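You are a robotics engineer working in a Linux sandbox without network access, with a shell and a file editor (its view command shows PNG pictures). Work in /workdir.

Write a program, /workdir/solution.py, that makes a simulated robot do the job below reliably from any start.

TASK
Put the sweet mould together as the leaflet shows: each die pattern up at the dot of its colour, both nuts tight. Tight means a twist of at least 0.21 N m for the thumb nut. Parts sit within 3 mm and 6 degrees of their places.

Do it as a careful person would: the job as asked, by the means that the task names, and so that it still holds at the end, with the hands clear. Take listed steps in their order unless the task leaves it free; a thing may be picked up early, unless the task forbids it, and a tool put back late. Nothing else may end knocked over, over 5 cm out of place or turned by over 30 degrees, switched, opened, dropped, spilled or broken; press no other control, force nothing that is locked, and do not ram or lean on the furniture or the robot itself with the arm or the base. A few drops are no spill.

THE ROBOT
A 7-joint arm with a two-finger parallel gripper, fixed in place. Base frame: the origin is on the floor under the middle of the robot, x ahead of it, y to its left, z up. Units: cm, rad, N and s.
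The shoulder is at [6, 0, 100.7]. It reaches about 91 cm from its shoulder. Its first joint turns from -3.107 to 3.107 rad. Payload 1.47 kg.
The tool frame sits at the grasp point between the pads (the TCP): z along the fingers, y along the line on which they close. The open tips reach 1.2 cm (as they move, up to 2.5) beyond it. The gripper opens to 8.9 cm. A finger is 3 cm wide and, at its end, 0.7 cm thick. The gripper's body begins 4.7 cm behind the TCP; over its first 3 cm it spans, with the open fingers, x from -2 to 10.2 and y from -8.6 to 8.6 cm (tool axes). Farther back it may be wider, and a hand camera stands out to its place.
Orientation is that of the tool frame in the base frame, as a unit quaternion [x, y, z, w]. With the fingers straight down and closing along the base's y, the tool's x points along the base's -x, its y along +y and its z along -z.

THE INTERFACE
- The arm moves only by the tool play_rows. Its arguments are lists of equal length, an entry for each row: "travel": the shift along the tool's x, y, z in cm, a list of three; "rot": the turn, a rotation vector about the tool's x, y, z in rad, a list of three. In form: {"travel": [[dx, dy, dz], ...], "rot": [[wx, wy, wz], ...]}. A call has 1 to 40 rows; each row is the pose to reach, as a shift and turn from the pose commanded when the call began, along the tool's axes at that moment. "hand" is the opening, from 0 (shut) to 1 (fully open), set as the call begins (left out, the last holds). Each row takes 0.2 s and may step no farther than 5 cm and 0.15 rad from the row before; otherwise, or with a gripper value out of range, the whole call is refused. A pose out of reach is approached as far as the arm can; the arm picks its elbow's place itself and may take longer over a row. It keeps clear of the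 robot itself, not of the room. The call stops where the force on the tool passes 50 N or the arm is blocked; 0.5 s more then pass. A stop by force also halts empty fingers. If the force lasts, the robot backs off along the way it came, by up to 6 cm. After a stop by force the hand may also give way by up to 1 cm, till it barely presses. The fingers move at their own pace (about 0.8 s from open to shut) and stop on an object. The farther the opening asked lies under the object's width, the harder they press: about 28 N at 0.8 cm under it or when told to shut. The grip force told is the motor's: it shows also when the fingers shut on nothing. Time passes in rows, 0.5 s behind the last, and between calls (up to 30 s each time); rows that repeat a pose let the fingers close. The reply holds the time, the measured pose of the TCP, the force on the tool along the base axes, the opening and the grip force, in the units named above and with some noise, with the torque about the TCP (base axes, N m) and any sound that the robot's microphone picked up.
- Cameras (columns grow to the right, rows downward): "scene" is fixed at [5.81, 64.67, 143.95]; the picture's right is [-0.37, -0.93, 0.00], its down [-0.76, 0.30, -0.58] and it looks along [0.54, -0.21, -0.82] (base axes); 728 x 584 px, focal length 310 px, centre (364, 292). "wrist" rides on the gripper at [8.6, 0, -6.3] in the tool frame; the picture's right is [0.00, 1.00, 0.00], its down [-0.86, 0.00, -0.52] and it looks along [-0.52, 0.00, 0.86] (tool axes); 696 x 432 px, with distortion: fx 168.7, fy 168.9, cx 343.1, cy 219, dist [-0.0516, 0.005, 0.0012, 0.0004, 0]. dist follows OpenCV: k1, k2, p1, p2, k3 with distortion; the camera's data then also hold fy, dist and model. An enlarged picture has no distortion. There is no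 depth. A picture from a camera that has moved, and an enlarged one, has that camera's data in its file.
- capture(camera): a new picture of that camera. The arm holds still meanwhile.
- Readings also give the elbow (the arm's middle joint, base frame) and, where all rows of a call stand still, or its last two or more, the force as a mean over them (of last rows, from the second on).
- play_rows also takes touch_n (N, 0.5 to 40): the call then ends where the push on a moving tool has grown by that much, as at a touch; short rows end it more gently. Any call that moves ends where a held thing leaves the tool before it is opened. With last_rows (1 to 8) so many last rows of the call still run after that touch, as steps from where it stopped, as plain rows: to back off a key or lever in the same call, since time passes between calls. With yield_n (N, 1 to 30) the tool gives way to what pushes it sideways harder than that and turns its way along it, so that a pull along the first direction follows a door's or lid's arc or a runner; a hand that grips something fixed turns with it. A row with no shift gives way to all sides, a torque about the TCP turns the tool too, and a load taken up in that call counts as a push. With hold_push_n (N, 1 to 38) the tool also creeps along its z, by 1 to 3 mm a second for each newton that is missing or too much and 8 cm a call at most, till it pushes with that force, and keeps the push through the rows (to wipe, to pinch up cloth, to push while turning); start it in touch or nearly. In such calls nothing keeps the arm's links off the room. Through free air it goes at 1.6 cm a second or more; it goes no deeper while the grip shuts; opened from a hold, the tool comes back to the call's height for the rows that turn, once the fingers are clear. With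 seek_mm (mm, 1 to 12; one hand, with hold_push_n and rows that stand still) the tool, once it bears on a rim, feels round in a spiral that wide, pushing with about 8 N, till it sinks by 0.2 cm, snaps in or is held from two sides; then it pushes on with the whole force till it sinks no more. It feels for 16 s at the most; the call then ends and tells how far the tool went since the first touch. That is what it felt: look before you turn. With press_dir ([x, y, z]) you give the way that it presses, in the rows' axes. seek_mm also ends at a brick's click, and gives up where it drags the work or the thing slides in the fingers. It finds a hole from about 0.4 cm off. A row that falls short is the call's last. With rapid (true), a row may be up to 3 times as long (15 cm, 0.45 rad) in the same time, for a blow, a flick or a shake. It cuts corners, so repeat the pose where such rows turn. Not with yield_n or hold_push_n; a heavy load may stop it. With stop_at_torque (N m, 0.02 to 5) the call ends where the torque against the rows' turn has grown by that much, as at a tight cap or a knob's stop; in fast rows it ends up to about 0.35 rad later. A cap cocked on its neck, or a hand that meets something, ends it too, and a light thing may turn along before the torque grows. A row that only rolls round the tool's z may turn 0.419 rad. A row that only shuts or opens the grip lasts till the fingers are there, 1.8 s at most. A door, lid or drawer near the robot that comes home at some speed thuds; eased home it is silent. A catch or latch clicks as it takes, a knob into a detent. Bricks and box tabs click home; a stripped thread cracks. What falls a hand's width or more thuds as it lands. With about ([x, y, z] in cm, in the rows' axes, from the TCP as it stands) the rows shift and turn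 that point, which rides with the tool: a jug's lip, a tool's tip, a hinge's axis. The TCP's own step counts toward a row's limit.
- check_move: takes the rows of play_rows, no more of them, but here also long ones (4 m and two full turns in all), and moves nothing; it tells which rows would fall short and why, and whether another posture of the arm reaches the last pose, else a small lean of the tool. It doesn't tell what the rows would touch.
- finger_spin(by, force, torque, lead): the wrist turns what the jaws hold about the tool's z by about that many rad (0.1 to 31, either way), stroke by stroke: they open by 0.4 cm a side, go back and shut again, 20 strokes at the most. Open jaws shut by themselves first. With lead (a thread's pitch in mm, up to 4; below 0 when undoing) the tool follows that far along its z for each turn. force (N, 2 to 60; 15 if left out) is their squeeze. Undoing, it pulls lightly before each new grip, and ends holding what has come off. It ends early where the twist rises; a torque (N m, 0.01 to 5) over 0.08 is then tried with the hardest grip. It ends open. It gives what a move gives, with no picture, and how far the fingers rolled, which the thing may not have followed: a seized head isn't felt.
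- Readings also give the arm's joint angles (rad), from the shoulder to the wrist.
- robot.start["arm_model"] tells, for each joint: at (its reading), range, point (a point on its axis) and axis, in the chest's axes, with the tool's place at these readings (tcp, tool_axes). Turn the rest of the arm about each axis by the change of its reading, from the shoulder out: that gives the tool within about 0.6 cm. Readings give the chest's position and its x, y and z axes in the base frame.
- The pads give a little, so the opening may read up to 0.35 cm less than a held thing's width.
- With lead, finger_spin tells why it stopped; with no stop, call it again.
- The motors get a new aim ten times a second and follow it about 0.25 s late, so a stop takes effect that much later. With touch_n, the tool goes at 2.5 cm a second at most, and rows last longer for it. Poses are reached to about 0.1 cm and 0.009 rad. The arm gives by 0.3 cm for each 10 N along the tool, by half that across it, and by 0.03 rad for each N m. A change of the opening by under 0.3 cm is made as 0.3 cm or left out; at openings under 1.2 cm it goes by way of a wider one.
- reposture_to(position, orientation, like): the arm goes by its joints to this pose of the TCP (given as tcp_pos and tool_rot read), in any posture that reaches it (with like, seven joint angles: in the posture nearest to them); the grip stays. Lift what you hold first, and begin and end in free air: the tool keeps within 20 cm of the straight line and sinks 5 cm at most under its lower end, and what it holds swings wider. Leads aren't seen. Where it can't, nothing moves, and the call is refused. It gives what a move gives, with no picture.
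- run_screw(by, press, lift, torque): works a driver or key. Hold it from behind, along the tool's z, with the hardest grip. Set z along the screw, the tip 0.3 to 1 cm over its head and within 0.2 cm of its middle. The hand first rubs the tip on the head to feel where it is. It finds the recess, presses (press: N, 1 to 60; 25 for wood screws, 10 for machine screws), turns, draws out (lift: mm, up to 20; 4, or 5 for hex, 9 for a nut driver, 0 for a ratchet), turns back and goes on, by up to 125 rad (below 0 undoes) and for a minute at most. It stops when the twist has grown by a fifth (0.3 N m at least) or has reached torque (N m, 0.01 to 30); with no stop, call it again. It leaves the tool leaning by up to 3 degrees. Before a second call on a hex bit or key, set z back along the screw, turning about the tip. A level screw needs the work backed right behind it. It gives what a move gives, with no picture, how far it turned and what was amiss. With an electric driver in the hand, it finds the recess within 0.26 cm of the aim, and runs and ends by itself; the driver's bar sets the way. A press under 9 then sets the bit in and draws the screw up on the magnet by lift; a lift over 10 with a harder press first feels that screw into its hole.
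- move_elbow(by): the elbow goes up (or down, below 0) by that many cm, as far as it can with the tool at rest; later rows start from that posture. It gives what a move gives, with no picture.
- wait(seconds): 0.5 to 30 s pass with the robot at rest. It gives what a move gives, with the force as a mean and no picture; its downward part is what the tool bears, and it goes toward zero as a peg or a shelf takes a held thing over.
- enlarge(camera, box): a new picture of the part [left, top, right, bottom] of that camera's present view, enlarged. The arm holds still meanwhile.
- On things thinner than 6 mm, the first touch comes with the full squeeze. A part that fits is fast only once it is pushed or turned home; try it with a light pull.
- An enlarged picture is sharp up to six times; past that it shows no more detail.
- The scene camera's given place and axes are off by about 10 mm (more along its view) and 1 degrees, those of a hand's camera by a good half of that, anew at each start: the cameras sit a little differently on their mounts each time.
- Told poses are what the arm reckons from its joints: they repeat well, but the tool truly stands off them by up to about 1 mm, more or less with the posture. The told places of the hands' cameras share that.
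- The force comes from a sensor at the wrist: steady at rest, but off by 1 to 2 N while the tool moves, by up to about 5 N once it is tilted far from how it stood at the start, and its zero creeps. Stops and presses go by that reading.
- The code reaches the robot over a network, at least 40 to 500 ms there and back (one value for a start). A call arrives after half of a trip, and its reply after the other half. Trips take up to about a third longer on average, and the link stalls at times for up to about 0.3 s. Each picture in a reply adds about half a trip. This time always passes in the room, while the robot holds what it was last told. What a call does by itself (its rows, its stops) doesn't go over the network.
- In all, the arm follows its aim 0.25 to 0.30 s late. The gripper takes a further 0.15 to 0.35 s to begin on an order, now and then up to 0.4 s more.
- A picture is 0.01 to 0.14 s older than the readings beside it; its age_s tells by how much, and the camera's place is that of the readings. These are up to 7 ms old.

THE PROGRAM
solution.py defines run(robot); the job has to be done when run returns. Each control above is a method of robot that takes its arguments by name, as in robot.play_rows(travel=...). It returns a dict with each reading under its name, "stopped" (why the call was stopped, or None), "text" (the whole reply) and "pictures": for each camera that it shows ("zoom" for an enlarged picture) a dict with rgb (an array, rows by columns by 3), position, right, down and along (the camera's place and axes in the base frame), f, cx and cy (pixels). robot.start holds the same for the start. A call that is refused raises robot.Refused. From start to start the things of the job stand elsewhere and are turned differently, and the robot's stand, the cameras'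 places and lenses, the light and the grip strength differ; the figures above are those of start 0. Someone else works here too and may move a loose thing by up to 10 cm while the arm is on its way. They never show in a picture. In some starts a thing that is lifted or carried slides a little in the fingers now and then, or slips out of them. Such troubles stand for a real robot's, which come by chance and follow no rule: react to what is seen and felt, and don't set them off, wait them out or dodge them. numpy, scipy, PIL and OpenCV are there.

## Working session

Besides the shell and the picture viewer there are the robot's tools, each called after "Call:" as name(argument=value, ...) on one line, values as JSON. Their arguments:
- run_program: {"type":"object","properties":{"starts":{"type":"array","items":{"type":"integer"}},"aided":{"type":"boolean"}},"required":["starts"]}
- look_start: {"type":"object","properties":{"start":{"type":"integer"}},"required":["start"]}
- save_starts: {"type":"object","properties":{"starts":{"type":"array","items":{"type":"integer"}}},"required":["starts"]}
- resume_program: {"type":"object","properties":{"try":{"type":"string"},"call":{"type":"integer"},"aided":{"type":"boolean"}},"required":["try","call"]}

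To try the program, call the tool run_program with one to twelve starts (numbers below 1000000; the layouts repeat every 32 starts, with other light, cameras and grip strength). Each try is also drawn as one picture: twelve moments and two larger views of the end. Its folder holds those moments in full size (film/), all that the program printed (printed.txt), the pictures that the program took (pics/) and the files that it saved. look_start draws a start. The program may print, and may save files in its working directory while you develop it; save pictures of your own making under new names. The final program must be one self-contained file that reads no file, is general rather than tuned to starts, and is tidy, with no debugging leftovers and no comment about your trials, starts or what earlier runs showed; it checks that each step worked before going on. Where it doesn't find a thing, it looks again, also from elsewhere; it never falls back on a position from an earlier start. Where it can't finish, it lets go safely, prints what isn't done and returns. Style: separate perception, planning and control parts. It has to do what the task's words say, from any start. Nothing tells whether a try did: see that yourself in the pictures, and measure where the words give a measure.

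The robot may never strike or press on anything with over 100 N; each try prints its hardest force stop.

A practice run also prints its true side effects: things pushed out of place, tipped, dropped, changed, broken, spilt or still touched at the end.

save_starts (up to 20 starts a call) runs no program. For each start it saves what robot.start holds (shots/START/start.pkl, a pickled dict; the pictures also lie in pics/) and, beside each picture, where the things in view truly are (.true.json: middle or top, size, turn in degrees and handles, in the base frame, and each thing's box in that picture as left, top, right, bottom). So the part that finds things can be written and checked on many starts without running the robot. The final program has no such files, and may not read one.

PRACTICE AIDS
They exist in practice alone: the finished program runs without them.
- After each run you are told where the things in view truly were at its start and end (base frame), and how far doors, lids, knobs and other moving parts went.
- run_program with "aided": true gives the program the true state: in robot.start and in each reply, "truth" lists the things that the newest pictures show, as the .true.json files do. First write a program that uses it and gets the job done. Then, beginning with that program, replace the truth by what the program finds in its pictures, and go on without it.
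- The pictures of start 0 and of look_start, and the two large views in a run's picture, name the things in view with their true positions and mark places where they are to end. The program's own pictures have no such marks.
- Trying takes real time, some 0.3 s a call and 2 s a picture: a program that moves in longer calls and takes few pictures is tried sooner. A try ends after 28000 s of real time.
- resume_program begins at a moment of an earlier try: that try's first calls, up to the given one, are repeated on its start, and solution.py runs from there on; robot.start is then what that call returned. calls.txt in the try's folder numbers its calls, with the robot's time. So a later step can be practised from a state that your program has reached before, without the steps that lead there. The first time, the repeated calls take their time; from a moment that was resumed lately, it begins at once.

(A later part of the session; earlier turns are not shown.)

```bash
cd /workdir; ls; ls src tmp runs; cat src/a_geometry.py
```

```text
pics
runs
shots
solution.py
src
start0
tmp
runs:
002_start0
003_start0
004_start1
005_start1
006_start1
007_start1
008_start1
009_start1
010_start1
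011_start0
012_start1
012_start10
012_start12
012_start13
012_start14
012_start2
012_start3
012_start4
012_start5
012_start6
012_start7
012_start8

src:
a_geometry.py
b_perception.py

tmp:
a.png
b.png
fit0.py
fit1.py
lib0.py
m0.png
m1.png
m2.png
m3.png
mont.py
mount.py
mt.py
off.py
ortho.py
par1.pkl
t.py
top_0_0.png
top_0_1.png
top_0_2.png
top_10_0.png
top_10_1.png
top_10_2.png
top_12_0.png
top_12_1.png
top_12_2.png
top_13_0.png
top_13_1.png
top_13_2.png
top_14_0.png
top_14_1.png
top_14_2.png
top_1_0.png
top_1_1.png
top_1_2.png
top_2_0.png
top_2_1.png
top_2_2.png
top_3_0.png
top_3_1.png
top_3_2.png
top_4_0.png
top_4_1.png
top_4_2.png
top_5_0.png
top_5_1.png
top_5_2.png
top_6_0.png
top_6_1.png
top_6_2.png
top_7_0.png
top_7_1.png
top_7_2.png
top_8_0.png
top_8_1.png
top_8_2.png
"""Puts the sugar sweet mould together: dies, plate, thumb nuts, pushers.

Lengths are in cm and angles in rad. The file has five parts: geometry (poses
and the shapes of the kit and the hand), perception (fitting those shapes to
pictures), planning (grasps and paths), control (the arm) and the job itself.
"""
import itertools

import cv2
import numpy as np
from scipy.spatial.transform import Rotation

# =============================================================================
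# Geometry
# =============================================================================

UP = np.array([0.0, 0.0, 1.0])


def turn(rotvec):
    return Rotation.from_rotvec(rotvec).as_matrix()


def unit(v):
    return v / np.linalg.norm(v, axis=-1, keepdims=True)


def wrap(angle, period=2 * np.pi):
    return (angle + period / 2) % period - period / 2


def heading(v):
    return np.arctan2(v[1], v[0])


class Pose:
    """A frame: its origin p and its axes, the columns of R."""

    def __init__(self, p, R=np.eye(3)):
        self.p, self.R = np.array(p, float), np.array(R, float)

    def __mul__(self, other):
        return Pose(self.apply(other.p), self.R @ other.R)

    def apply(self, points):
        return np.asarray(points) @ self.R.T + self.p

    def undo(self, points):
        return (points - self.p) @ self.R

    def inverse(self):
        return Pose(-self.R.T @ self.p, self.R.T)

    def moved(self, shift, rotvec=(0, 0, 0)):
        """Shifted, and turned about its own origin, along the outer axes."""
        return Pose(self.p + shift, turn(rotvec) @ self.R)

    @property
    def yaw(self):
        return heading(self.R[:, 0])

    @property
    def lean(self):
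        return np.arccos(np.clip(self.R[2, 2], -1, 1))


# An edge is an array of samples, each a point followed by the tangent there.

def circle(x, z, radius, y=0.0):
    angles = np.linspace(0, 2 * np.pi, int(14 + 14 * radius), endpoint=False)
    cos, sin, zero = np.cos(angles), np.sin(angles), 0 * angles
    return np.column_stack([x + radius * cos, y + radius * sin, z + zero, -sin, cos, zero])


def segment(start, end, spacing=0.5):
    start, end = np.array(start, float), np.array(end, float)
    count = max(3, int(np.linalg.norm(end - start) / spacing))
    points = start + np.outer((np.arange(count) + 0.5) / count, end - start)
    return np.hstack([points, np.tile(unit(end - start), (count, 1))])


def rectangle(half_x, half_y, z):
    corners = [(-half_x, -half_y, z), (half_x, -half_y, z), (half_x, half_y, z), (-half_x, half_y, z)]
    return np.vstack([segment(a, b) for a, b in zip(corners, corners[1:] + corners[:1])])


def flanks(x, radius, low, high, eye):
    """The two outline edges of an upright cylinder, as seen from eye."""
    offset = eye[:2] - (x, 0)
    half = np.arccos(min(1.0, radius / max(np.linalg.norm(offset), 1e-6)))
    feet = [(x + radius * np.cos(a), radius * np.sin(a)) for a in heading(offset) + np.array([half, -half])]
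    return np.vstack([segment((*foot, low), (*foot, high), 0.3) for foot in feet])


class Turned:
    """A round part, standing on its origin; profile and rims are (radius, z) pairs."""

    def __init__(self, profile, rims, bore=0.0):
        self.radii, self.heights = np.array(profile, float).T
        self.heights = self.heights + 1e-6 * np.arange(len(profile))
        self.rims, self.bore = rims, bore
        self.radius, self.height = self.radii.max(), profile[-1][1]
        levels = np.linspace(0, self.height, int(self.height / 0.4) + 2)
        self.skin = np.vstack([circle(0, z, self.radius_at(z))[:, :3] for z in levels]
                              + [circle(0, self.height, self.radii[-1] / 2)[:, :3]])

    def radius_at(self, z):
        return np.interp(z, self.heights, self.radii, left=0, right=0)

    def contains(self, points):
        radius = np.hypot(points[..., 0], points[..., 1])
        return (radius < self.radius_at(points[..., 2]) - 0.01) & (radius >= self.bore)

    def edges(self, eye):
        walls = [flanks(0, self.radii[k], self.heights[k], self.heights[k + 1], eye)
                 for k in range(len(self.radii) - 1) if self.radii[k] == self.radii[k + 1]]
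        return np.vstack([circle(0, z, radius) for radius, z in self.rims] + walls)


class Block:
    """A board lying on its origin, with holes (x, radius, chamfer, depth), studs and dots."""

    def __init__(self, half_x, half_y, height, holes, studs=(), dots=()):
        self.half_x, self.half_y, self.height = half_x, half_y, height
        self.holes, self.studs = holes, studs
        self.radius = np.hypot(half_x, half_y)
        self.top_edges = np.vstack(
            [rectangle(half_x, half_y, height)]
            + [circle(x, height, radius + chamfer) for x, radius, chamfer, _ in holes]
            + [circle(x, height - chamfer, radius) for x, radius, chamfer, _ in holes]
            + [circle(x, height, DOT_RADIUS, DOT_Y) for x in dots]
            + [circle(x, height + STUD_HEIGHT, STUD_RADIUS - 0.1) for x in studs])
        face = np.array([(x, y, height) for x in np.linspace(-half_x, half_x, 36)
                         for y in np.linspace(-half_y, half_y, 9)])
        self.skin = np.vstack(
            [face[self.contains(face * (0.99, 0.99, 0.8))]]
            + [rectangle(half_x, half_y, z)[:, :3] for z in (0, height / 2, height)]
            + [circle(x, height + z, STUD_RADIUS)[::3, :3] for x in studs for z in np.linspace(0, STUD_HEIGHT, 8)])

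    def contains(self, points):
        x, y, z = np.moveaxis(points, -1, 0)
        inside = (abs(x) < self.half_x) & (abs(y) < self.half_y) & (z > 0) & (z < self.height)
        for middle, radius, chamfer, depth in self.holes:
            mouth = np.maximum(z - self.height + chamfer, 0)
            inside &= (np.hypot(x - middle, y) > radius + mouth + 0.01) | (z < self.height - depth)
        for middle in self.studs:
            inside |= (np.hypot(x - middle, y) < STUD_RADIUS - 0.01) & (z > 0) & (z < self.height + STUD_HEIGHT)
        return inside

    def edges(self, eye):
        top = self.height + STUD_HEIGHT
        return np.vstack([self.top_edges] + [flanks(x, STUD_RADIUS, top - 2.5, top - 0.1, eye) for x in self.studs])


class Sheet:
    """A card that stands on its lower edge, the x axis, and leans back towards +y."""

    def __init__(self, half_x, length, lean):
        self.half_x, self.length = half_x, length
        self.slope = np.array([0, np.sin(lean), np.cos(lean)])
        self.radius, self.height = np.hypot(half_x, length), length * np.cos(lean)
        self.skin = np.array([(x, 0, 0) + s * self.slope for x in np.linspace(-half_x, half_x, 36)
                              for s in np.linspace(0, length, 26)])

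    def contains(self, points):
        x, y, z = np.moveaxis(points, -1, 0)
        behind = y - z * self.slope[1] / self.slope[2]
        return (abs(x) < self.half_x) & (z > 0) & (z < self.height) & (behind > 0.05) & (behind < 4)

    def edges(self, eye):
        left, right = np.array([-self.half_x, 0, 0]), np.array([self.half_x, 0, 0])
        return np.vstack([segment(left, right, 1.0)] + [segment(end, end + 16 * self.slope, 1.0) for end in (left, right)])


POCKETS, POCKET_DEPTH = (-5.5, 0.0, 5.5), 1.2
STUDS, STUD_RADIUS, STUD_HEIGHT = (-10.5, 10.5), 0.4, 4.6
DOT_Y, DOT_RADIUS = -3.69, 0.65
HOLE_RADIUS = 1.86

BASE = Block(12.5, 4.6, 2.8, [(x, 1.82, 0.15, POCKET_DEPTH) for x in POCKETS], STUDS, POCKETS)
PLATE = Block(12.5, 2.7, 3.0, [(x, HOLE_RADIUS, 0.2, 3.1) for x in POCKETS] + [(x, 0.45, 0.2, 3.1) for x in STUDS])
DIE = Turned([(1.68, 0), (1.8, 0.12), (1.8, 2.68), (1.68, 2.8)], [(1.8, 0.12), (1.8, 2.68), (1.68, 2.8)])
NUT = Turned([(0.8, 0), (0.8, 0.5), (1.48, 0.5), (1.48, 1.7), (1.42, 1.8)], [(1.47, 0.55), (1.425, 1.8), (0.43, 1.8)], 0.44)
PUSHER = Turned([(1.7, 0), (1.8, 0.1), (1.8, 1.7), (0.8, 1.7), (0.8, 3.4), (1.2, 3.8), (1.2, 5.2), (0.9, 5.5)],
                [(1.8, 0.1), (1.8, 1.7), (1.2, 3.8), (1.2, 5.2), (0.9, 5.5)])
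LEAFLET = Sheet(21.0, 29.7, 0.47)


class Thing:
    """A shape at a pose. Dies also have a colour; score tells how well a picture showed it."""

    def __init__(self, shape, pose, colour=None):
        self.shape, self.pose, self.colour, self.score = shape, pose, colour, 0.0

    def at(self, pose):
        return Thing(self.shape, pose, self.colour)

    @property
    def middle(self):
        return self.pose.apply(self.shape.height / 2 * UP)

    @property
    def skin(self):
        return self.pose.apply(self.shape.skin)

    def contains(self, points):
        return self.shape.contains(self.pose.undo(points))


FULL_OPENING = 8.88
FINGER_HALF_WIDTH, FINGER_THICKNESS = 1.5, 0.72


def tip_reach(opening):
    """How far the finger tips stand beyond the TCP; they swing on links."""
    return np.sqrt(5.5 ** 2 - (opening / 2 - 0.9) ** 2) - 2.97


def finger_boxes(opening):
    """Both fingers, from tip to knuckle, as (low, high) corners in the tool frame."""
    inner, tip = opening / 2, tip_reach(opening)
    right = [((-FINGER_HALF_WIDTH, inner, tip - 1.7), (FINGER_HALF_WIDTH, inner + FINGER_THICKNESS, tip)),
             ((-FINGER_HALF_WIDTH, inner, tip - 5.0), (FINGER_HALF_WIDTH, inner + 1.3, tip - 1.7)),
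             ((-1.8, inner, tip - 6.5), (1.8, inner + 2.6, tip - 4.6)),
             ((-1.8, inner, -8.0), (1.8, inner + 4.2, tip - 6.0))]
    return np.array(right + [((x0, -y1, z0), (x1, -y0, z1)) for (x0, y0, z0), (x1, y1, z1) in right])


BODY_BOXES = np.array([((-2.5, -5.5, -8.0), (2.5, 5.5, -4.7)),      # palm
                       ((-4.5, -6.0, -16.0), (4.5, 6.0, -7.7)),     # housing
                       ((2.0, -2.2, -11.0), (10.5, 2.2, -4.7)),     # camera and its bracket
                       ((-8.0, -2.2, -12.0), (-2.0, 2.2, -7.7)),    # box at the back
                       ((-7.0, -7.0, -32.0), (7.0, 7.0, -16.0))])   # wrist


def box_corners(boxes):
    picks = np.array(list(itertools.product((0, 1), repeat=3)))
    return boxes[:, picks, np.arange(3)]
```

```bash
cd /workdir; cat src/b_perception.py
```

```text
# =============================================================================
# Perception
# =============================================================================

HUES = {"pink": 350.0, "yellow": 48.0, "green": 85.0}
OVERHEAD_SCALE = 10.0           # pixels per cm on the table
GOOD_SCORE = 0.45               # the least outline score of a thing that is there


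class View:
    """A picture without distortion. Its camera stands at told * mount."""

    def __init__(self, rgb, told, focal, centre, valid, mount=Pose((0, 0, 0))):
        self.image = cv2.GaussianBlur(rgb.astype(np.float32), (0, 0), 0.7)
        self.told, self.focal, self.centre = told, focal, np.array(centre, float)
        self.valid, self.mount = valid, mount
        self._field = None

    @property
    def camera(self):
        return self.told * self.mount

    def project(self, points):
        local = self.camera.undo(points)
        return local[..., :2] / np.maximum(local[..., 2:], 0.3) * self.focal + self.centre

    def on_level(self, pixels, z):
        """The points at height z that these pixels show."""
        flat = (np.asarray(pixels, float) - self.centre) / self.focal
        rays = np.concatenate([flat, np.ones_like(flat[..., :1])], -1) @ self.camera.R.T
        return self.camera.p + rays * (z - self.camera.p[2]) / np.minimum(rays[..., 2:], -0.05)

    def read(self, layer, pixels):
        """The values of a layer at these pixels, zero outside the picture."""
        u, v = np.moveaxis(np.rint(pixels).astype(int), -1, 0)
        height, width = self.valid.shape
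        inside = (u >= 0) & (u < width) & (v >= 0) & (v < height)
        return layer[np.clip(v, 0, height - 1), np.clip(u, 0, width - 1)] * inside

    def shows(self, points):
        return self.read(self.valid, self.project(points))

    def scale_at(self, point):
        return self.focal / max(self.camera.undo(point)[2], 1.0)

    def blank_out(self, corners):
        """Marks the convex bodies with these corners as hiding the scene."""
        mask = np.zeros(self.valid.shape, np.uint8)
        for body in corners:
            cv2.fillConvexPoly(mask, cv2.convexHull(np.rint(self.project(body)).astype(np.int32)), 1)
        self.valid = self.valid & (mask == 0)

    def shrunk(self, factor):
        if factor > 0.9:
            return self
        image, valid = (cv2.resize(layer, None, fx=factor, fy=factor, interpolation=cv2.INTER_AREA)
                        for layer in (self.image, self.valid.astype(np.float32)))
        return View(image, self.told, self.focal * factor, (self.centre + 0.5) * factor - 0.5, valid > 0.99, self.mount)

    @property
    def field(self):
        """Edge direction as a complex number of twice its angle; near 1 in size on any clear edge."""
        if self._field is None:
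            light = cv2.GaussianBlur(self.image.mean(2), (0, 0), 3)[..., None] + 30
            gradient = (cv2.Scharr(self.image, -1, 1, 0) + 1j * cv2.Scharr(self.image, -1, 0, 1)) / (32 * light)
            doubled = -(gradient ** 2).sum(2)
            self._field = (doubled / (abs(doubled) + 0.03 ** 2) * self.valid).astype(np.complex64)
        return self._field


def overhead(views, table_z, middle, half_size):
    """Stitches views taken from one place into a view straight down from there."""
    eye = views[0].camera.p
    pixels = int(2 * half_size * OVERHEAD_SCALE)
    centre = pixels / 2 + (eye[:2] - middle[:2]) * (1, -1) * OVERHEAD_SCALE
    total, weights = np.zeros((pixels, pixels, 3), np.float32), np.zeros((pixels, pixels), np.float32)
    frame = View(total[:1, :1], Pose(eye, np.diag([1, -1, -1])), (eye[2] - table_z) * OVERHEAD_SCALE, centre, None)
    for view in views:
        view = view.shrunk(1.5 * OVERHEAD_SCALE / view.scale_at(np.array([*middle[:2], table_z])))
        lens = [np.array([[v.focal, 0, v.centre[0]], [0, v.focal, v.centre[1]], [0, 0, 1]]) for v in (view, frame)]
        warp = lens[0] @ view.camera.R.T @ frame.camera.R @ np.linalg.inv(lens[1])
        weight = cv2.distanceTransform(np.pad(view.valid, 1).astype(np.uint8), cv2.DIST_L2, 3)[1:-1, 1:-1] ** 2
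        image, weight = (cv2.warpPerspective(layer, warp, (pixels, pixels), flags=cv2.WARP_INVERSE_MAP | cv2.INTER_LINEAR)
                         for layer in (view.image, weight))
        steps = np.arange(pixels)
        weight *= warp[2, 0] * steps + warp[2, 1] * steps[:, None] + warp[2, 2] > 0
        total += image * weight[..., None]
        weights += weight
    valid = cv2.erode((weights > 1).astype(np.uint8), np.ones((7, 7))) > 0
    return View(total / np.maximum(weights, 1e-3)[..., None], frame.told, frame.focal, centre, valid)


def hidden(points, eye, things):
    """Which points have one of the things between them and the eye."""
    rays = points[:, None] + np.geomspace(0.06, 14, 44)[:, None] * unit(eye - points)[:, None]
    blocked = np.zeros(len(points), bool)
    for thing in things:
        if np.linalg.norm(points - thing.middle, axis=1).min() < thing.shape.radius + 14:
            blocked |= thing.contains(rays).any(1)
    return blocked


def visible_edges(thing, view, others=()):
    """The points and tangents of the thing's edges that face the camera and aren't covered."""
    eye = view.camera.p
    edges = thing.shape.edges(thing.pose.undo(eye))
    points, tangents = thing.pose.apply(edges[:, :3]), edges[:, 3:] @ thing.pose.R.T
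    free = ~hidden(points, eye, [thing, *others])
    return points[free], tangents[free]


def outline_score(view, points, tangents):
    """From about 0 to 1: how well the picture's edges run along these (over the last but one axis)."""
    pixels = view.project(points)
    along = view.project(points + 0.02 * tangents) - pixels
    along = along[..., 0] - 1j * along[..., 1]
    agreement = (view.read(view.field, pixels) * (along / (abs(along) + 1e-9)) ** 2).real
    return agreement.sum(-1) / np.maximum(view.read(view.valid, pixels).sum(-1), 0.5 * points.shape[-2] + 1)


def rate(thing, view, others=()):
    view = view.shrunk(2 * OVERHEAD_SCALE / view.scale_at(thing.middle))
    thing.score = float(outline_score(view, *visible_edges(thing, view, others)))
    return thing.score


def snap(thing, view, shifts, others=()):
    """Moves the thing by whichever of the shifts suits the picture best."""
    view = view.shrunk(OVERHEAD_SCALE / view.scale_at(thing.middle))
    points, tangents = visible_edges(thing, view, others)
    scores = outline_score(view, points + shifts[:, None], tangents)
    thing.pose = thing.pose.moved(shifts[scores.argmax()])


def shift_grid(axis_a, axis_b, reach, step=0.1):
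    steps = np.arange(-reach, reach + step / 2, step)
    return np.array([a * np.asarray(axis_a) + b * np.asarray(axis_b) for a in steps for b in steps])


def nearest_edges(view, pixels, normals, reach):
    """For each pixel, the offset along its normal to a clear edge close by, and a weight."""
    offsets = np.arange(-reach - 1, reach + 1.01, 0.5)
    lines = pixels[:, None] + offsets[:, None] * normals[:, None]
    sideways = normals[:, None, ::-1] * (1, -1)
    profiles = np.mean([cv2.remap(view.image, (lines + k * sideways).astype(np.float32), None, cv2.INTER_CUBIC,
                                  borderMode=cv2.BORDER_REPLICATE) for k in (-1.5, 0, 1.5)], axis=0)
    slope, offsets = np.linalg.norm(profiles[:, 2:] - profiles[:, :-2], axis=2), offsets[1:-1]
    peaks = (slope[:, 1:-1] >= slope[:, 2:]) & (slope[:, 1:-1] > slope[:, :-2])
    merit = peaks * np.sqrt(slope[:, 1:-1]) * np.exp(-(offsets[1:-1] / reach) ** 2)
    rows, best = np.arange(len(pixels)), merit.argmax(1) + 1
    before, peak, after = (slope[rows, best + k] for k in (-1, 0, 1))
    found = offsets[best] + np.clip(0.25 * (before - after) / np.minimum(before - 2 * peak + after, -1e-6), -0.5, 0.5)
    usable = peaks.any(1) & view.read(view.valid, pixels + found[:, None] * normals)
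    return found, usable * np.clip((peak - 1.5) / 8, 0, 1)


def edge_equations(thing, view, others, reach):
    """Pixel errors of the thing's edges, their weights, and their rates of change with
    the thing's pose (shift, turn) and the camera's (shift, turn, along its own axes)."""
    points, tangents = visible_edges(thing, view, others)
    shown = view.shows(points)
    points, tangents = points[shown], tangents[shown]
    if not len(points):
        return np.zeros(0), np.zeros(0), np.zeros((0, 12))
    pixels = view.project(points)
    along = view.project(points + 0.02 * tangents) - pixels
    normals = unit(along[:, ::-1] * (1, -1) + 1e-9)
    errors, weights = nearest_edges(view, pixels, normals, max(1.5, reach * view.scale_at(thing.middle)))
    local = view.camera.undo(points)
    rates = np.column_stack([normals, -(normals * local[:, :2]).sum(1) / local[:, 2]]) * view.focal / local[:, 2:]
    outer = rates @ view.camera.R.T
    return errors, weights, np.hstack([outer, np.cross(points - thing.middle, outer), -rates, -np.cross(local, rates)])


ON_TABLE = np.diag([1.0, 1.0, 0, 0, 0, 0.05])
UPRIGHT = np.diag([1.0, 1.0, 1.0, 0, 0, 0.05])
FREE = np.diag([0.5, 0.5, 0.5, 0.1, 0.1, 0.05])
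MOUNT_PLAY = np.diag([0.3, 0.3, 0.3, 0.01, 0.01, 0.01])


def fit(thing, views, play, others=(), reaches=(0.2, 0.1, 0.06, 0.04), mount_play=np.zeros((6, 6))):
    """Refines the thing's pose, and with mount_play the camera's mount, on the pictures' edges.
    The columns of play are the shifts and turns that are to be expected."""
    basis = np.block([[play, np.zeros((6, 6))], [np.zeros((6, 6)), mount_play]])
    done = np.zeros(12)
    for reach in reaches:
        errors, weights, rates = map(np.concatenate, zip(*(edge_equations(thing, v, others, reach) for v in views)))
        rates, step = rates @ basis, np.zeros(12)
        tolerance = max(0.5, 0.3 * reach * max(view.scale_at(thing.middle) for view in views))
        for _ in range(6):
            weighted = rates.T * weights / (tolerance ** 2 + (errors - rates @ step) ** 2)
            step = np.linalg.solve(weighted @ rates + np.eye(12), weighted @ errors - done)
        done += step
        change = basis @ step
        middle = thing.middle + change[:3]
        thing.pose = thing.pose.moved(0, change[3:6])
        thing.pose = thing.pose.moved(middle - thing.middle)
        for view in views:
            view.mount = view.mount * Pose(change[6:9], turn(change[9:]))


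def ring_map(top, radius, z, table_z):
    """Over the table's pixels in an overhead view: how clear a level circle at height z above each is."""
    growth = (top.camera.p[2] - table_z) / (top.camera.p[2] - z)
    size = radius * growth * OVERHEAD_SCALE
    v, u = np.mgrid[-int(size) - 3:int(size) + 4, -int(size) - 3:int(size) + 4]
    band = np.exp(-((np.hypot(u, v) - size) / 1.0) ** 2)
    kernel = -band * np.exp(2j * np.arctan2(v, u)) / band.sum()
    response = cv2.filter2D(top.field.real.copy(), -1, kernel.real) + cv2.filter2D(top.field.imag.copy(), -1, kernel.imag)
    scaling = np.column_stack([np.eye(2) / growth, top.centre * (1 - 1 / growth)])
    return cv2.warpAffine(response, scaling, response.shape[::-1])


def peaks_of(response, top, table_z, least, most):
    rows, columns = np.nonzero((response >= cv2.dilate(response, np.ones((9, 9)))) & (response > least))
    order = np.argsort(-response[rows, columns])[:most]
    return top.on_level(np.column_stack([columns, rows])[order], table_z)


def find_block(shape, top, table_z, others=()):
    """The best match for the base or the plate, lying flat, in an overhead view."""
    rings = ring_map(top, 1.95, table_z + shape.height - 0.1, table_z)
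    rotations = turn(np.outer(np.arange(0, 2 * np.pi, 0.02), UP))
    points, tangents = (np.einsum("aij,nj->ani", rotations, part) for part in np.hsplit(shape.top_edges[::2], 2))
    matches = []
    for spot in peaks_of(rings, top, table_z, 0.15, 25):
        for hole in POCKETS:
            middles = spot - hole * rotations[:, :, 0]
            scores = outline_score(top, points + middles[:, None], tangents)
            matches.append((scores.max(), Thing(shape, Pose(middles[scores.argmax()], rotations[scores.argmax()]))))
    things = [thing for _, thing in sorted(matches, key=lambda match: -match[0])[:4]]
    for thing in things:
        fit(thing, [top], ON_TABLE + np.diag([0, 0, 0.3 * (shape is BASE), 0, 0, 0]), others, (0.4, 0.25, 0.15))
        rate(thing, top, others)
    things = [thing for thing in things if thing.score > GOOD_SCORE and not overlaps(thing, others)]
    return max(things, key=lambda thing: thing.score, default=None)


def overlaps(thing, others):
    core = thing.middle + 0.7 * (thing.skin - thing.middle)
    return any(other.contains(core).mean() > 0.1 or np.linalg.norm(other.middle - thing.middle) < 1.5
               for other in others)


def colour_at(view, points):
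    """Hue in degrees and saturation at these points, or None if they don't show."""
    pixels = view.project(points)[view.shows(points)]
    if len(pixels) < 3:
        return None
    rgb = np.median([view.read(view.image[..., k], pixels) for k in range(3)], axis=1)
    return cv2.cvtColor(np.float32(rgb / 255)[None, None], cv2.COLOR_RGB2HSV)[0, 0, :2]


def hue_error(hue, colour):
    return abs(wrap(hue - HUES[colour], 360))


def die_colour(die, view):
    """The colour of a die, or None if what stands there has none of the dies' colours."""
    points = die.pose.apply(DIE.skin)
    sample = colour_at(view, points[~hidden(points, view.camera.p, [die])])
    if sample is None:
        return None
    colour = min(HUES, key=lambda name: hue_error(sample[0], name))
    plain_wood = colour == "yellow" and (sample[0] < 36 or sample[1] < 0.5)
    return None if plain_wood or sample[1] < 0.12 or hue_error(sample[0], colour) > 25 else colour


def dot_colours(base, views):
    """The colours of the dots, pocket by pocket."""
    samples = [[colour_at(view, base.pose.apply(circle(x, BASE.height, DOT_RADIUS / 2, DOT_Y)[:, :3]))
                for view in views] for x in POCKETS]
    return min(itertools.permutations(HUES), key=lambda order: sum(
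        hue_error(sample[0], colour) for colour, dot in zip(order, samples) for sample in dot if sample is not None))


CUES = {DIE: [(1.75, 2.75)], NUT: [(1.44, 1.8), (0.43, 1.8)], PUSHER: [(1.8, 1.7), (1.2, 5.2), (0.9, 5.5)]}


def find_round_parts(top, table_z, others):
    """The dies, nuts and pushers that stand on the table in an overhead view."""
    matches = []
    for shape, cues in CUES.items():
        response = np.mean([ring_map(top, radius, table_z + z, table_z) for radius, z in cues], axis=0)
        for spot in peaks_of(response, top, table_z, 0.2, 25):
            thing = Thing(shape, Pose(spot))
            if overlaps(thing, others):
                continue
            fit(thing, [top], ON_TABLE, others, (0.2, 0.12))
            if shape is DIE:
                thing.colour = die_colour(thing, top)
            if rate(thing, top, others) > GOOD_SCORE and (shape is not DIE or thing.colour):
                matches.append(thing)
    found = []
    for thing in sorted(matches, key=lambda match: -match.score):
        if not overlaps(thing, found):
            found.append(thing)
    return found


def find_leaflet(top, base, others):
    """The leaflet that stands behind the base, told from the wood by its paler colour."""
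    paleness = cv2.GaussianBlur(top.image[..., 2] / (top.image[..., 0] + 1), (0, 0), 3)
    outline = LEAFLET.edges(None)[::2, :3]
    inwards = np.where(outline[:, 2:] < 1e-6, LEAFLET.slope, -np.sign(outline[:, :1]) * (1, 0, 0))
    spots = base.pose.apply([(x, y, 0) for x in np.arange(-30, 30, 1.0) for y in np.arange(3, 36, 0.7)])
    best = 0.0, None
    for yaw in base.pose.yaw + np.arange(-0.6, 0.6, 0.04):
        rotation = turn(yaw * UP)
        inner, outer = (top.project(spots[:, None] + (outline + side * inwards) @ rotation.T) for side in (0.6, -0.8))
        contrast = np.clip(top.read(paleness, inner) - top.read(paleness, outer), -0.15, 0.15)
        scores = (contrast * top.read(top.valid, inner) * top.read(top.valid, outer)).mean(1)
        if scores.max() > best[0]:
            best = scores.max(), Thing(LEAFLET, Pose(spots[scores.argmax()], rotation))
    if best[0] < 0.05:
        return None
    fit(best[1], [top], ON_TABLE, others, (0.7, 0.4, 0.2))
    rate(best[1], top, others)
    return best[1]
```

```bash
cd /workdir; cat tmp/lib0.py; cat tmp/off.py; cat solution.py | tail -50
```

```text
import numpy as np, time, pickle
from scipy.spatial.transform import Rotation as Rot
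np.set_printoptions(precision=3,suppress=True,linewidth=150)
LOG=open('log.txt','w')
def log(*a): print(*a,file=LOG,flush=True)
def down(psi):
    return Rot.from_euler('z',psi).as_matrix() @ np.diag([-1.,1,-1])
class A:
    def __init__(s,robot):
        s.r=robot; s.last=robot.start; s.cp=s.p; s.cR=s.R; s.w=robot.start['pictures']['wrist'] if 'wrist' in robot.start['pictures'] else None
        s.shots=[]
    def up(s,r):
        if 'tcp_pos' in r: s.last=r
        return r
    def sync(s): s.cp=s.p; s.cR=s.R
    @property
    def p(s): return np.array(s.last['tcp_pos'],float)
    @property
    def R(s): return Rot.from_quat(s.last['tool_rot']).as_matrix()
    def go(s,p,R=None,step=4.0,hold=0,**kw):
        R=s.cR if R is None else R
        d=s.cR.T@(np.array(p)-s.cp); w=Rot.from_matrix(s.cR.T@R).as_rotvec()
        n=max(1,int(np.ceil(max(np.linalg.norm(d)/step,np.linalg.norm(w)/0.14))))
        f=[(i+1)/n for i in range(n)]+[1]*hold
        r=s.up(s.r.play_rows(travel=[(d*x).tolist() for x in f],rot=[(w*x).tolist() for x in f],**kw))
        s.cp=np.array(p,float); s.cR=R
        if r['stopped']: s.sync()
        return r
    def err(s): return np.round(s.p-s.cp,3), np.round(Rot.from_matrix(s.R@s.cR.T).as_rotvec(),4)
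    def zoom(s,P,rad,tag=''):
        # enlarge on ball round P
        c=s.p+s.R@np.array([8.55,0,-6.33]); ax=s.R@np.array([[0,1,0],[-.857,0,-.5153],[-.5153,0,.857]]).T
        P=np.array(P,float)
        pts=np.array([P+rad*np.array(d) for d in [(1,0,0),(-1,0,0),(0,1,0),(0,-1,0),(.7,.7,0),(.7,-.7,0),(-.7,.7,0),(-.7,-.7,0),(0,0,.5),(0,0,-.5)]])
        q=(pts-c)@ax; x=q[:,:2]/q[:,2:]; r2=(x**2).sum(1,keepdims=True)
        uv=x*(1-.0516*r2+.005*r2**2)*168.7+[343.1,219]
        lo=np.maximum(uv.min(0),0); hi=np.minimum(uv.max(0),[696,432])
        r=s.r.enlarge(camera='wrist',box=[int(lo[0]),int(lo[1]),int(hi[0]),int(hi[1])])
        z=dict(r['pictures']['zoom']); z['tag']=tag; z['tcp']=s.p; z['R']=s.R; s.shots.append(z)
        return z
    def save(s): pickle.dump(s.shots,open('shots.pkl','wb'))
def st(a,tag=''):
    r=a.last; log(tag,'t',r['t'],'p',r['tcp_pos'],'F',r['ft_force'],r.get('mean force',''),'T',r['wrist_torque'],'w',r['width'],'g',r['finger_force'],'|',[l[:260] for l in r['text'].split('\n') if l.split(':')[0] not in('t','tcp_pos','tool_rot','ft_force','mean force','wrist_torque','width','finger_force','joint angles','elbow','chest position','chest axes',"joints allow a turn about the tool's z of")])
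B=np.array([38.70,40.76]); BA=-0.7864; U=np.array([np.cos(BA),np.sin(BA)])
def D(d): return down(np.radians(d))
def reach(w): return 2.53-5.5+np.sqrt(5.5**2-((w-1.8)/2)**2)
def near(a,p,R=None):
    a.go(p,R)
    for i in range(3):
        e=a.p-p
        if np.abs(e[:2]).max()<.04: break
        a.go(a.cp-.7*e*[1,1,0])
def tr(robot,name):
    log('   truth',[(t['centre'],t['yaw'],t['tilt']) for t in robot.capture(camera='scene')['truth'] if name in t['name']])
def prep(robot,a):
    P=[29.91,31.56]
    a.go([*P,90],D(-48.8),hand=.8); near(a,[*P,77.3]); a.go(a.cp,hand=.5); st(a,'grip plate')
    a.go([*P,85.5]); a.go([*B,85.5],down(BA)); near(a,[*B,85.5]); st(a,'hover')
    a.go(a.cp-[0,0,5.8],step=.15,touch_n=8); st(a,'ins')
    a.go(a.cp,hand=.8); a.go([*B,88])
    N=[41.53,19.48]
    a.go([*N,88],D(-45),hand=.5); near(a,[*N,77.0]); a.go(a.cp,hand=.24); st(a,'grip nut'); a.go([*N,85.2])
    T=B+10.5*U; near(a,[*T,85.2]); st(a,'hover')
    a.go(a.cp-[0,0,2.5],step=.1,touch_n=3); st(a,'touch')
def roll(a,ang,dz=0,step=.3,hold=0,**kw):
    n=max(1,int(np.ceil(abs(ang)/step))); f=[(i+1)/n for i in range(n)]+[1]*hold
    r=a.up(a.r.play_rows(travel=[[0,0,dz*x] for x in f],rot=[[0,0,ang*x] for x in f],**kw))
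    if r['stopped']: a.sync()
    else: a.cp=a.cp+a.cR@[0,0,dz]; a.cR=a.cR@Rot.from_rotvec([0,0,ang]).as_matrix()
    return r
def yaw(a): return np.degrees(np.arctan2(-a.R[1,0],-a.R[0,0])).round(1)
import pickle,glob,json,time,sys,numpy as np,cv2
exec(open('src/a_geometry.py').read()+open('src/b_perception.py').read())
np.set_printoptions(precision=2,suppress=True,linewidth=170)
def mkview(z,w=0.):
    R=Rotation.from_matrix(np.array([z['right'],z['down'],z['along']]).T).as_matrix()
    v=View(z['rgb'],Pose(z['position'],R),z['f'],(z['cx']-.5,z['cy']-.5),np.ones(z['rgb'].shape[:2],bool))
    v.blank_out(Pose(z['tcp'],z['R']).apply(box_corners(np.vstack([finger_boxes(w),BODY_BOXES[:1]]))))
    return v
def draw(top,things):
    im=np.clip(top.image[:,:,::-1]*(.4+.6*top.valid[...,None]),0,255).astype(np.uint8)
    for t in things:
        for u in top.project(visible_edges(t,top)[0]): cv2.circle(im,(int(u[0]),int(u[1])),1,(255,0,0),-1)
        u=top.project(t.middle); cv2.putText(im,'%.2f'%t.score,(int(u[0])+20,int(u[1])),0,.7,(0,0,255),2)
    return im
NAME={DIE:'die',NUT:'nut',PUSHER:'pusher',PLATE:'plate',BASE:'base',LEAFLET:'leaflet'}
if __name__=='__main__':
  GOOD_SCORE=.3
  for d in sorted(glob.glob('runs/01[12]_*')):
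    s=int(d.split('start')[1]); S=pickle.load(open(d+'/shots.pkl','rb')); T=json.load(open(f'shots/{s}/pics/000_scene.true.json'))['things']
    for k in range(3):
        t0=time.time(); vs=[mkview(z) for z in S[4*k:4*k+4]]; c=vs[0].camera.p
        top=overhead(vs,74,c+8*unit(c*[1,1,0]),60); b=find_block(BASE,top,74)
        if b is None: print(s,k,'no base'); continue
        z=b.pose.p[2]; top=overhead(vs,z,c+8*unit(c*[1,1,0]),60)
        l=find_leaflet(top,b,[b]); oth=[b]+([l] if l else []); p=find_block(PLATE,top,z,oth); oth+=[p] if p else []
        r=find_round_parts(top,z,oth); out=''; miss=[t['name'] for t in T if t['name'][:5] not in('bambo',) and 'leaf' not in t['name']]
        for t in r+([p] if p else []):
            m=[x for x in T if NAME[t.shape] in x['name'] and (t.colour or '') in x['name'] and np.linalg.norm(t.pose.p[:2]-x['centre'][:2])<1.8]
            if m and m[0]['name'] in miss: miss.remove(m[0]['name'])
            out+=' %s%s%.2f'%('' if m else '!!',NAME[t.shape][:2],t.score)
        print(s,k,'b%.2f z%.1f'%(b.score,z),''.join(c[0] for c in dot_colours(b,vs)),'l%.2f'%l.score if l else 'NOLEAF',out,'| miss',','.join(m[:2] for m in miss),'%.0fs'%(time.time()-t0))
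        cv2.imwrite(f'tmp/top_{s}_{k}.png',draw(top,oth+r))
        uv=x*(1-.0516*r2+.005*r2**2)*168.7+[343.1,219]
        lo=np.maximum(uv.min(0),0); hi=np.minimum(uv.max(0),[696,432])
        r=s.r.enlarge(camera='wrist',box=[int(lo[0]),int(lo[1]),int(hi[0]),int(hi[1])])
        z=dict(r['pictures']['zoom']); z['tag']=tag; z['tcp']=s.p; z['R']=s.R; s.shots.append(z)
        return z
    def save(s): pickle.dump(s.shots,open('shots.pkl','wb'))
def st(a,tag=''):
    r=a.last; log(tag,'t',r['t'],'p',r['tcp_pos'],'F',r['ft_force'],r.get('mean force',''),'T',r['wrist_torque'],'w',r['width'],'g',r['finger_force'],'|',[l[:260] for l in r['text'].split('\n') if l.split(':')[0] not in('t','tcp_pos','tool_rot','ft_force','mean force','wrist_torque','width','finger_force','joint angles','elbow','chest position','chest axes',"joints allow a turn about the tool's z of")])
B=np.array([38.70,40.76]); BA=-0.7864; U=np.array([np.cos(BA),np.sin(BA)])
def D(d): return down(np.radians(d))
def reach(w): return 2.53-5.5+np.sqrt(5.5**2-((w-1.8)/2)**2)
def near(a,p,R=None):
    a.go(p,R)
    for i in range(3):
        e=a.p-p
        if np.abs(e[:2]).max()<.04: break
        a.go(a.cp-.7*e*[1,1,0])
def tr(robot,name):
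    log('   truth',[(t['centre'],t['yaw'],t['tilt']) for t in robot.capture(camera='scene')['truth'] if name in t['name']])
def prep(robot,a):
    P=[29.91,31.56]
    a.go([*P,90],D(-48.8),hand=.8); near(a,[*P,77.3]); a.go(a.cp,hand=.5); st(a,'grip plate')
    a.go([*P,85.5]); a.go([*B,85.5],down(BA)); near(a,[*B,85.5]); st(a,'hover')
    a.go(a.cp-[0,0,5.8],step=.15,touch_n=8); st(a,'ins')
    a.go(a.cp,hand=.8); a.go([*B,88])
    N=[41.53,19.48]
    a.go([*N,88],D(-45),hand=.5); near(a,[*N,77.0]); a.go(a.cp,hand=.24); st(a,'grip nut'); a.go([*N,85.2])
    T=B+10.5*U; near(a,[*T,85.2]); st(a,'hover')
    a.go(a.cp-[0,0,2.5],step=.1,touch_n=3); st(a,'touch')
def roll(a,ang,dz=0,step=.3,hold=0,**kw):
    n=max(1,int(np.ceil(abs(ang)/step))); f=[(i+1)/n for i in range(n)]+[1]*hold
    r=a.up(a.r.play_rows(travel=[[0,0,dz*x] for x in f],rot=[[0,0,ang*x] for x in f],**kw))
    if r['stopped']: a.sync()
    else: a.cp=a.cp+a.cR@[0,0,dz]; a.cR=a.cR@Rot.from_rotvec([0,0,ang]).as_matrix()
    return r
def yaw(a): return np.degrees(np.arctan2(-a.R[1,0],-a.R[0,0])).round(1)
def run(robot):
    a=A(robot); az0=np.arctan2(a.p[1],a.p[0]-6)
    pl=[t for t in robot.start['truth'] if 'plate' in t['name']][0]['centre']; azp=np.arctan2(pl[1],pl[0]-6)
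    psi=0. if a.last['joint angles'][6]<0 else -2*np.pi
    a.go(a.p+[0,0,max(0,104-a.p[2])],hand=0); st(a)
    for az in (az0,azp+.45,azp-.45):
        tgt=az-np.pi
        p=np.array([6+42*np.cos(az),42*np.sin(az),104]); p0=a.cp.copy()
        R=lambda y,t: down(y)@Rot.from_rotvec([0,t,0]).as_matrix()
        a.go((p+p0)/2,R((psi+tgt)/2,.54)); a.go(p,R(tgt,.54)); psi=tgt; log(a.err(),a.last['joint angles'],a.last['stopped'])
        for x in(105,325):
            for y in(45,170):
                r=robot.enlarge(camera='wrist',box=[x,y,x+260,y+162]); z=dict(r['pictures']['zoom']); z['tcp']=a.p; z['R']=a.R; z['tag']='s'; a.shots.append(z); log(z['f'],z['along'],z['cx'],z['cy'])
    a.save()
```

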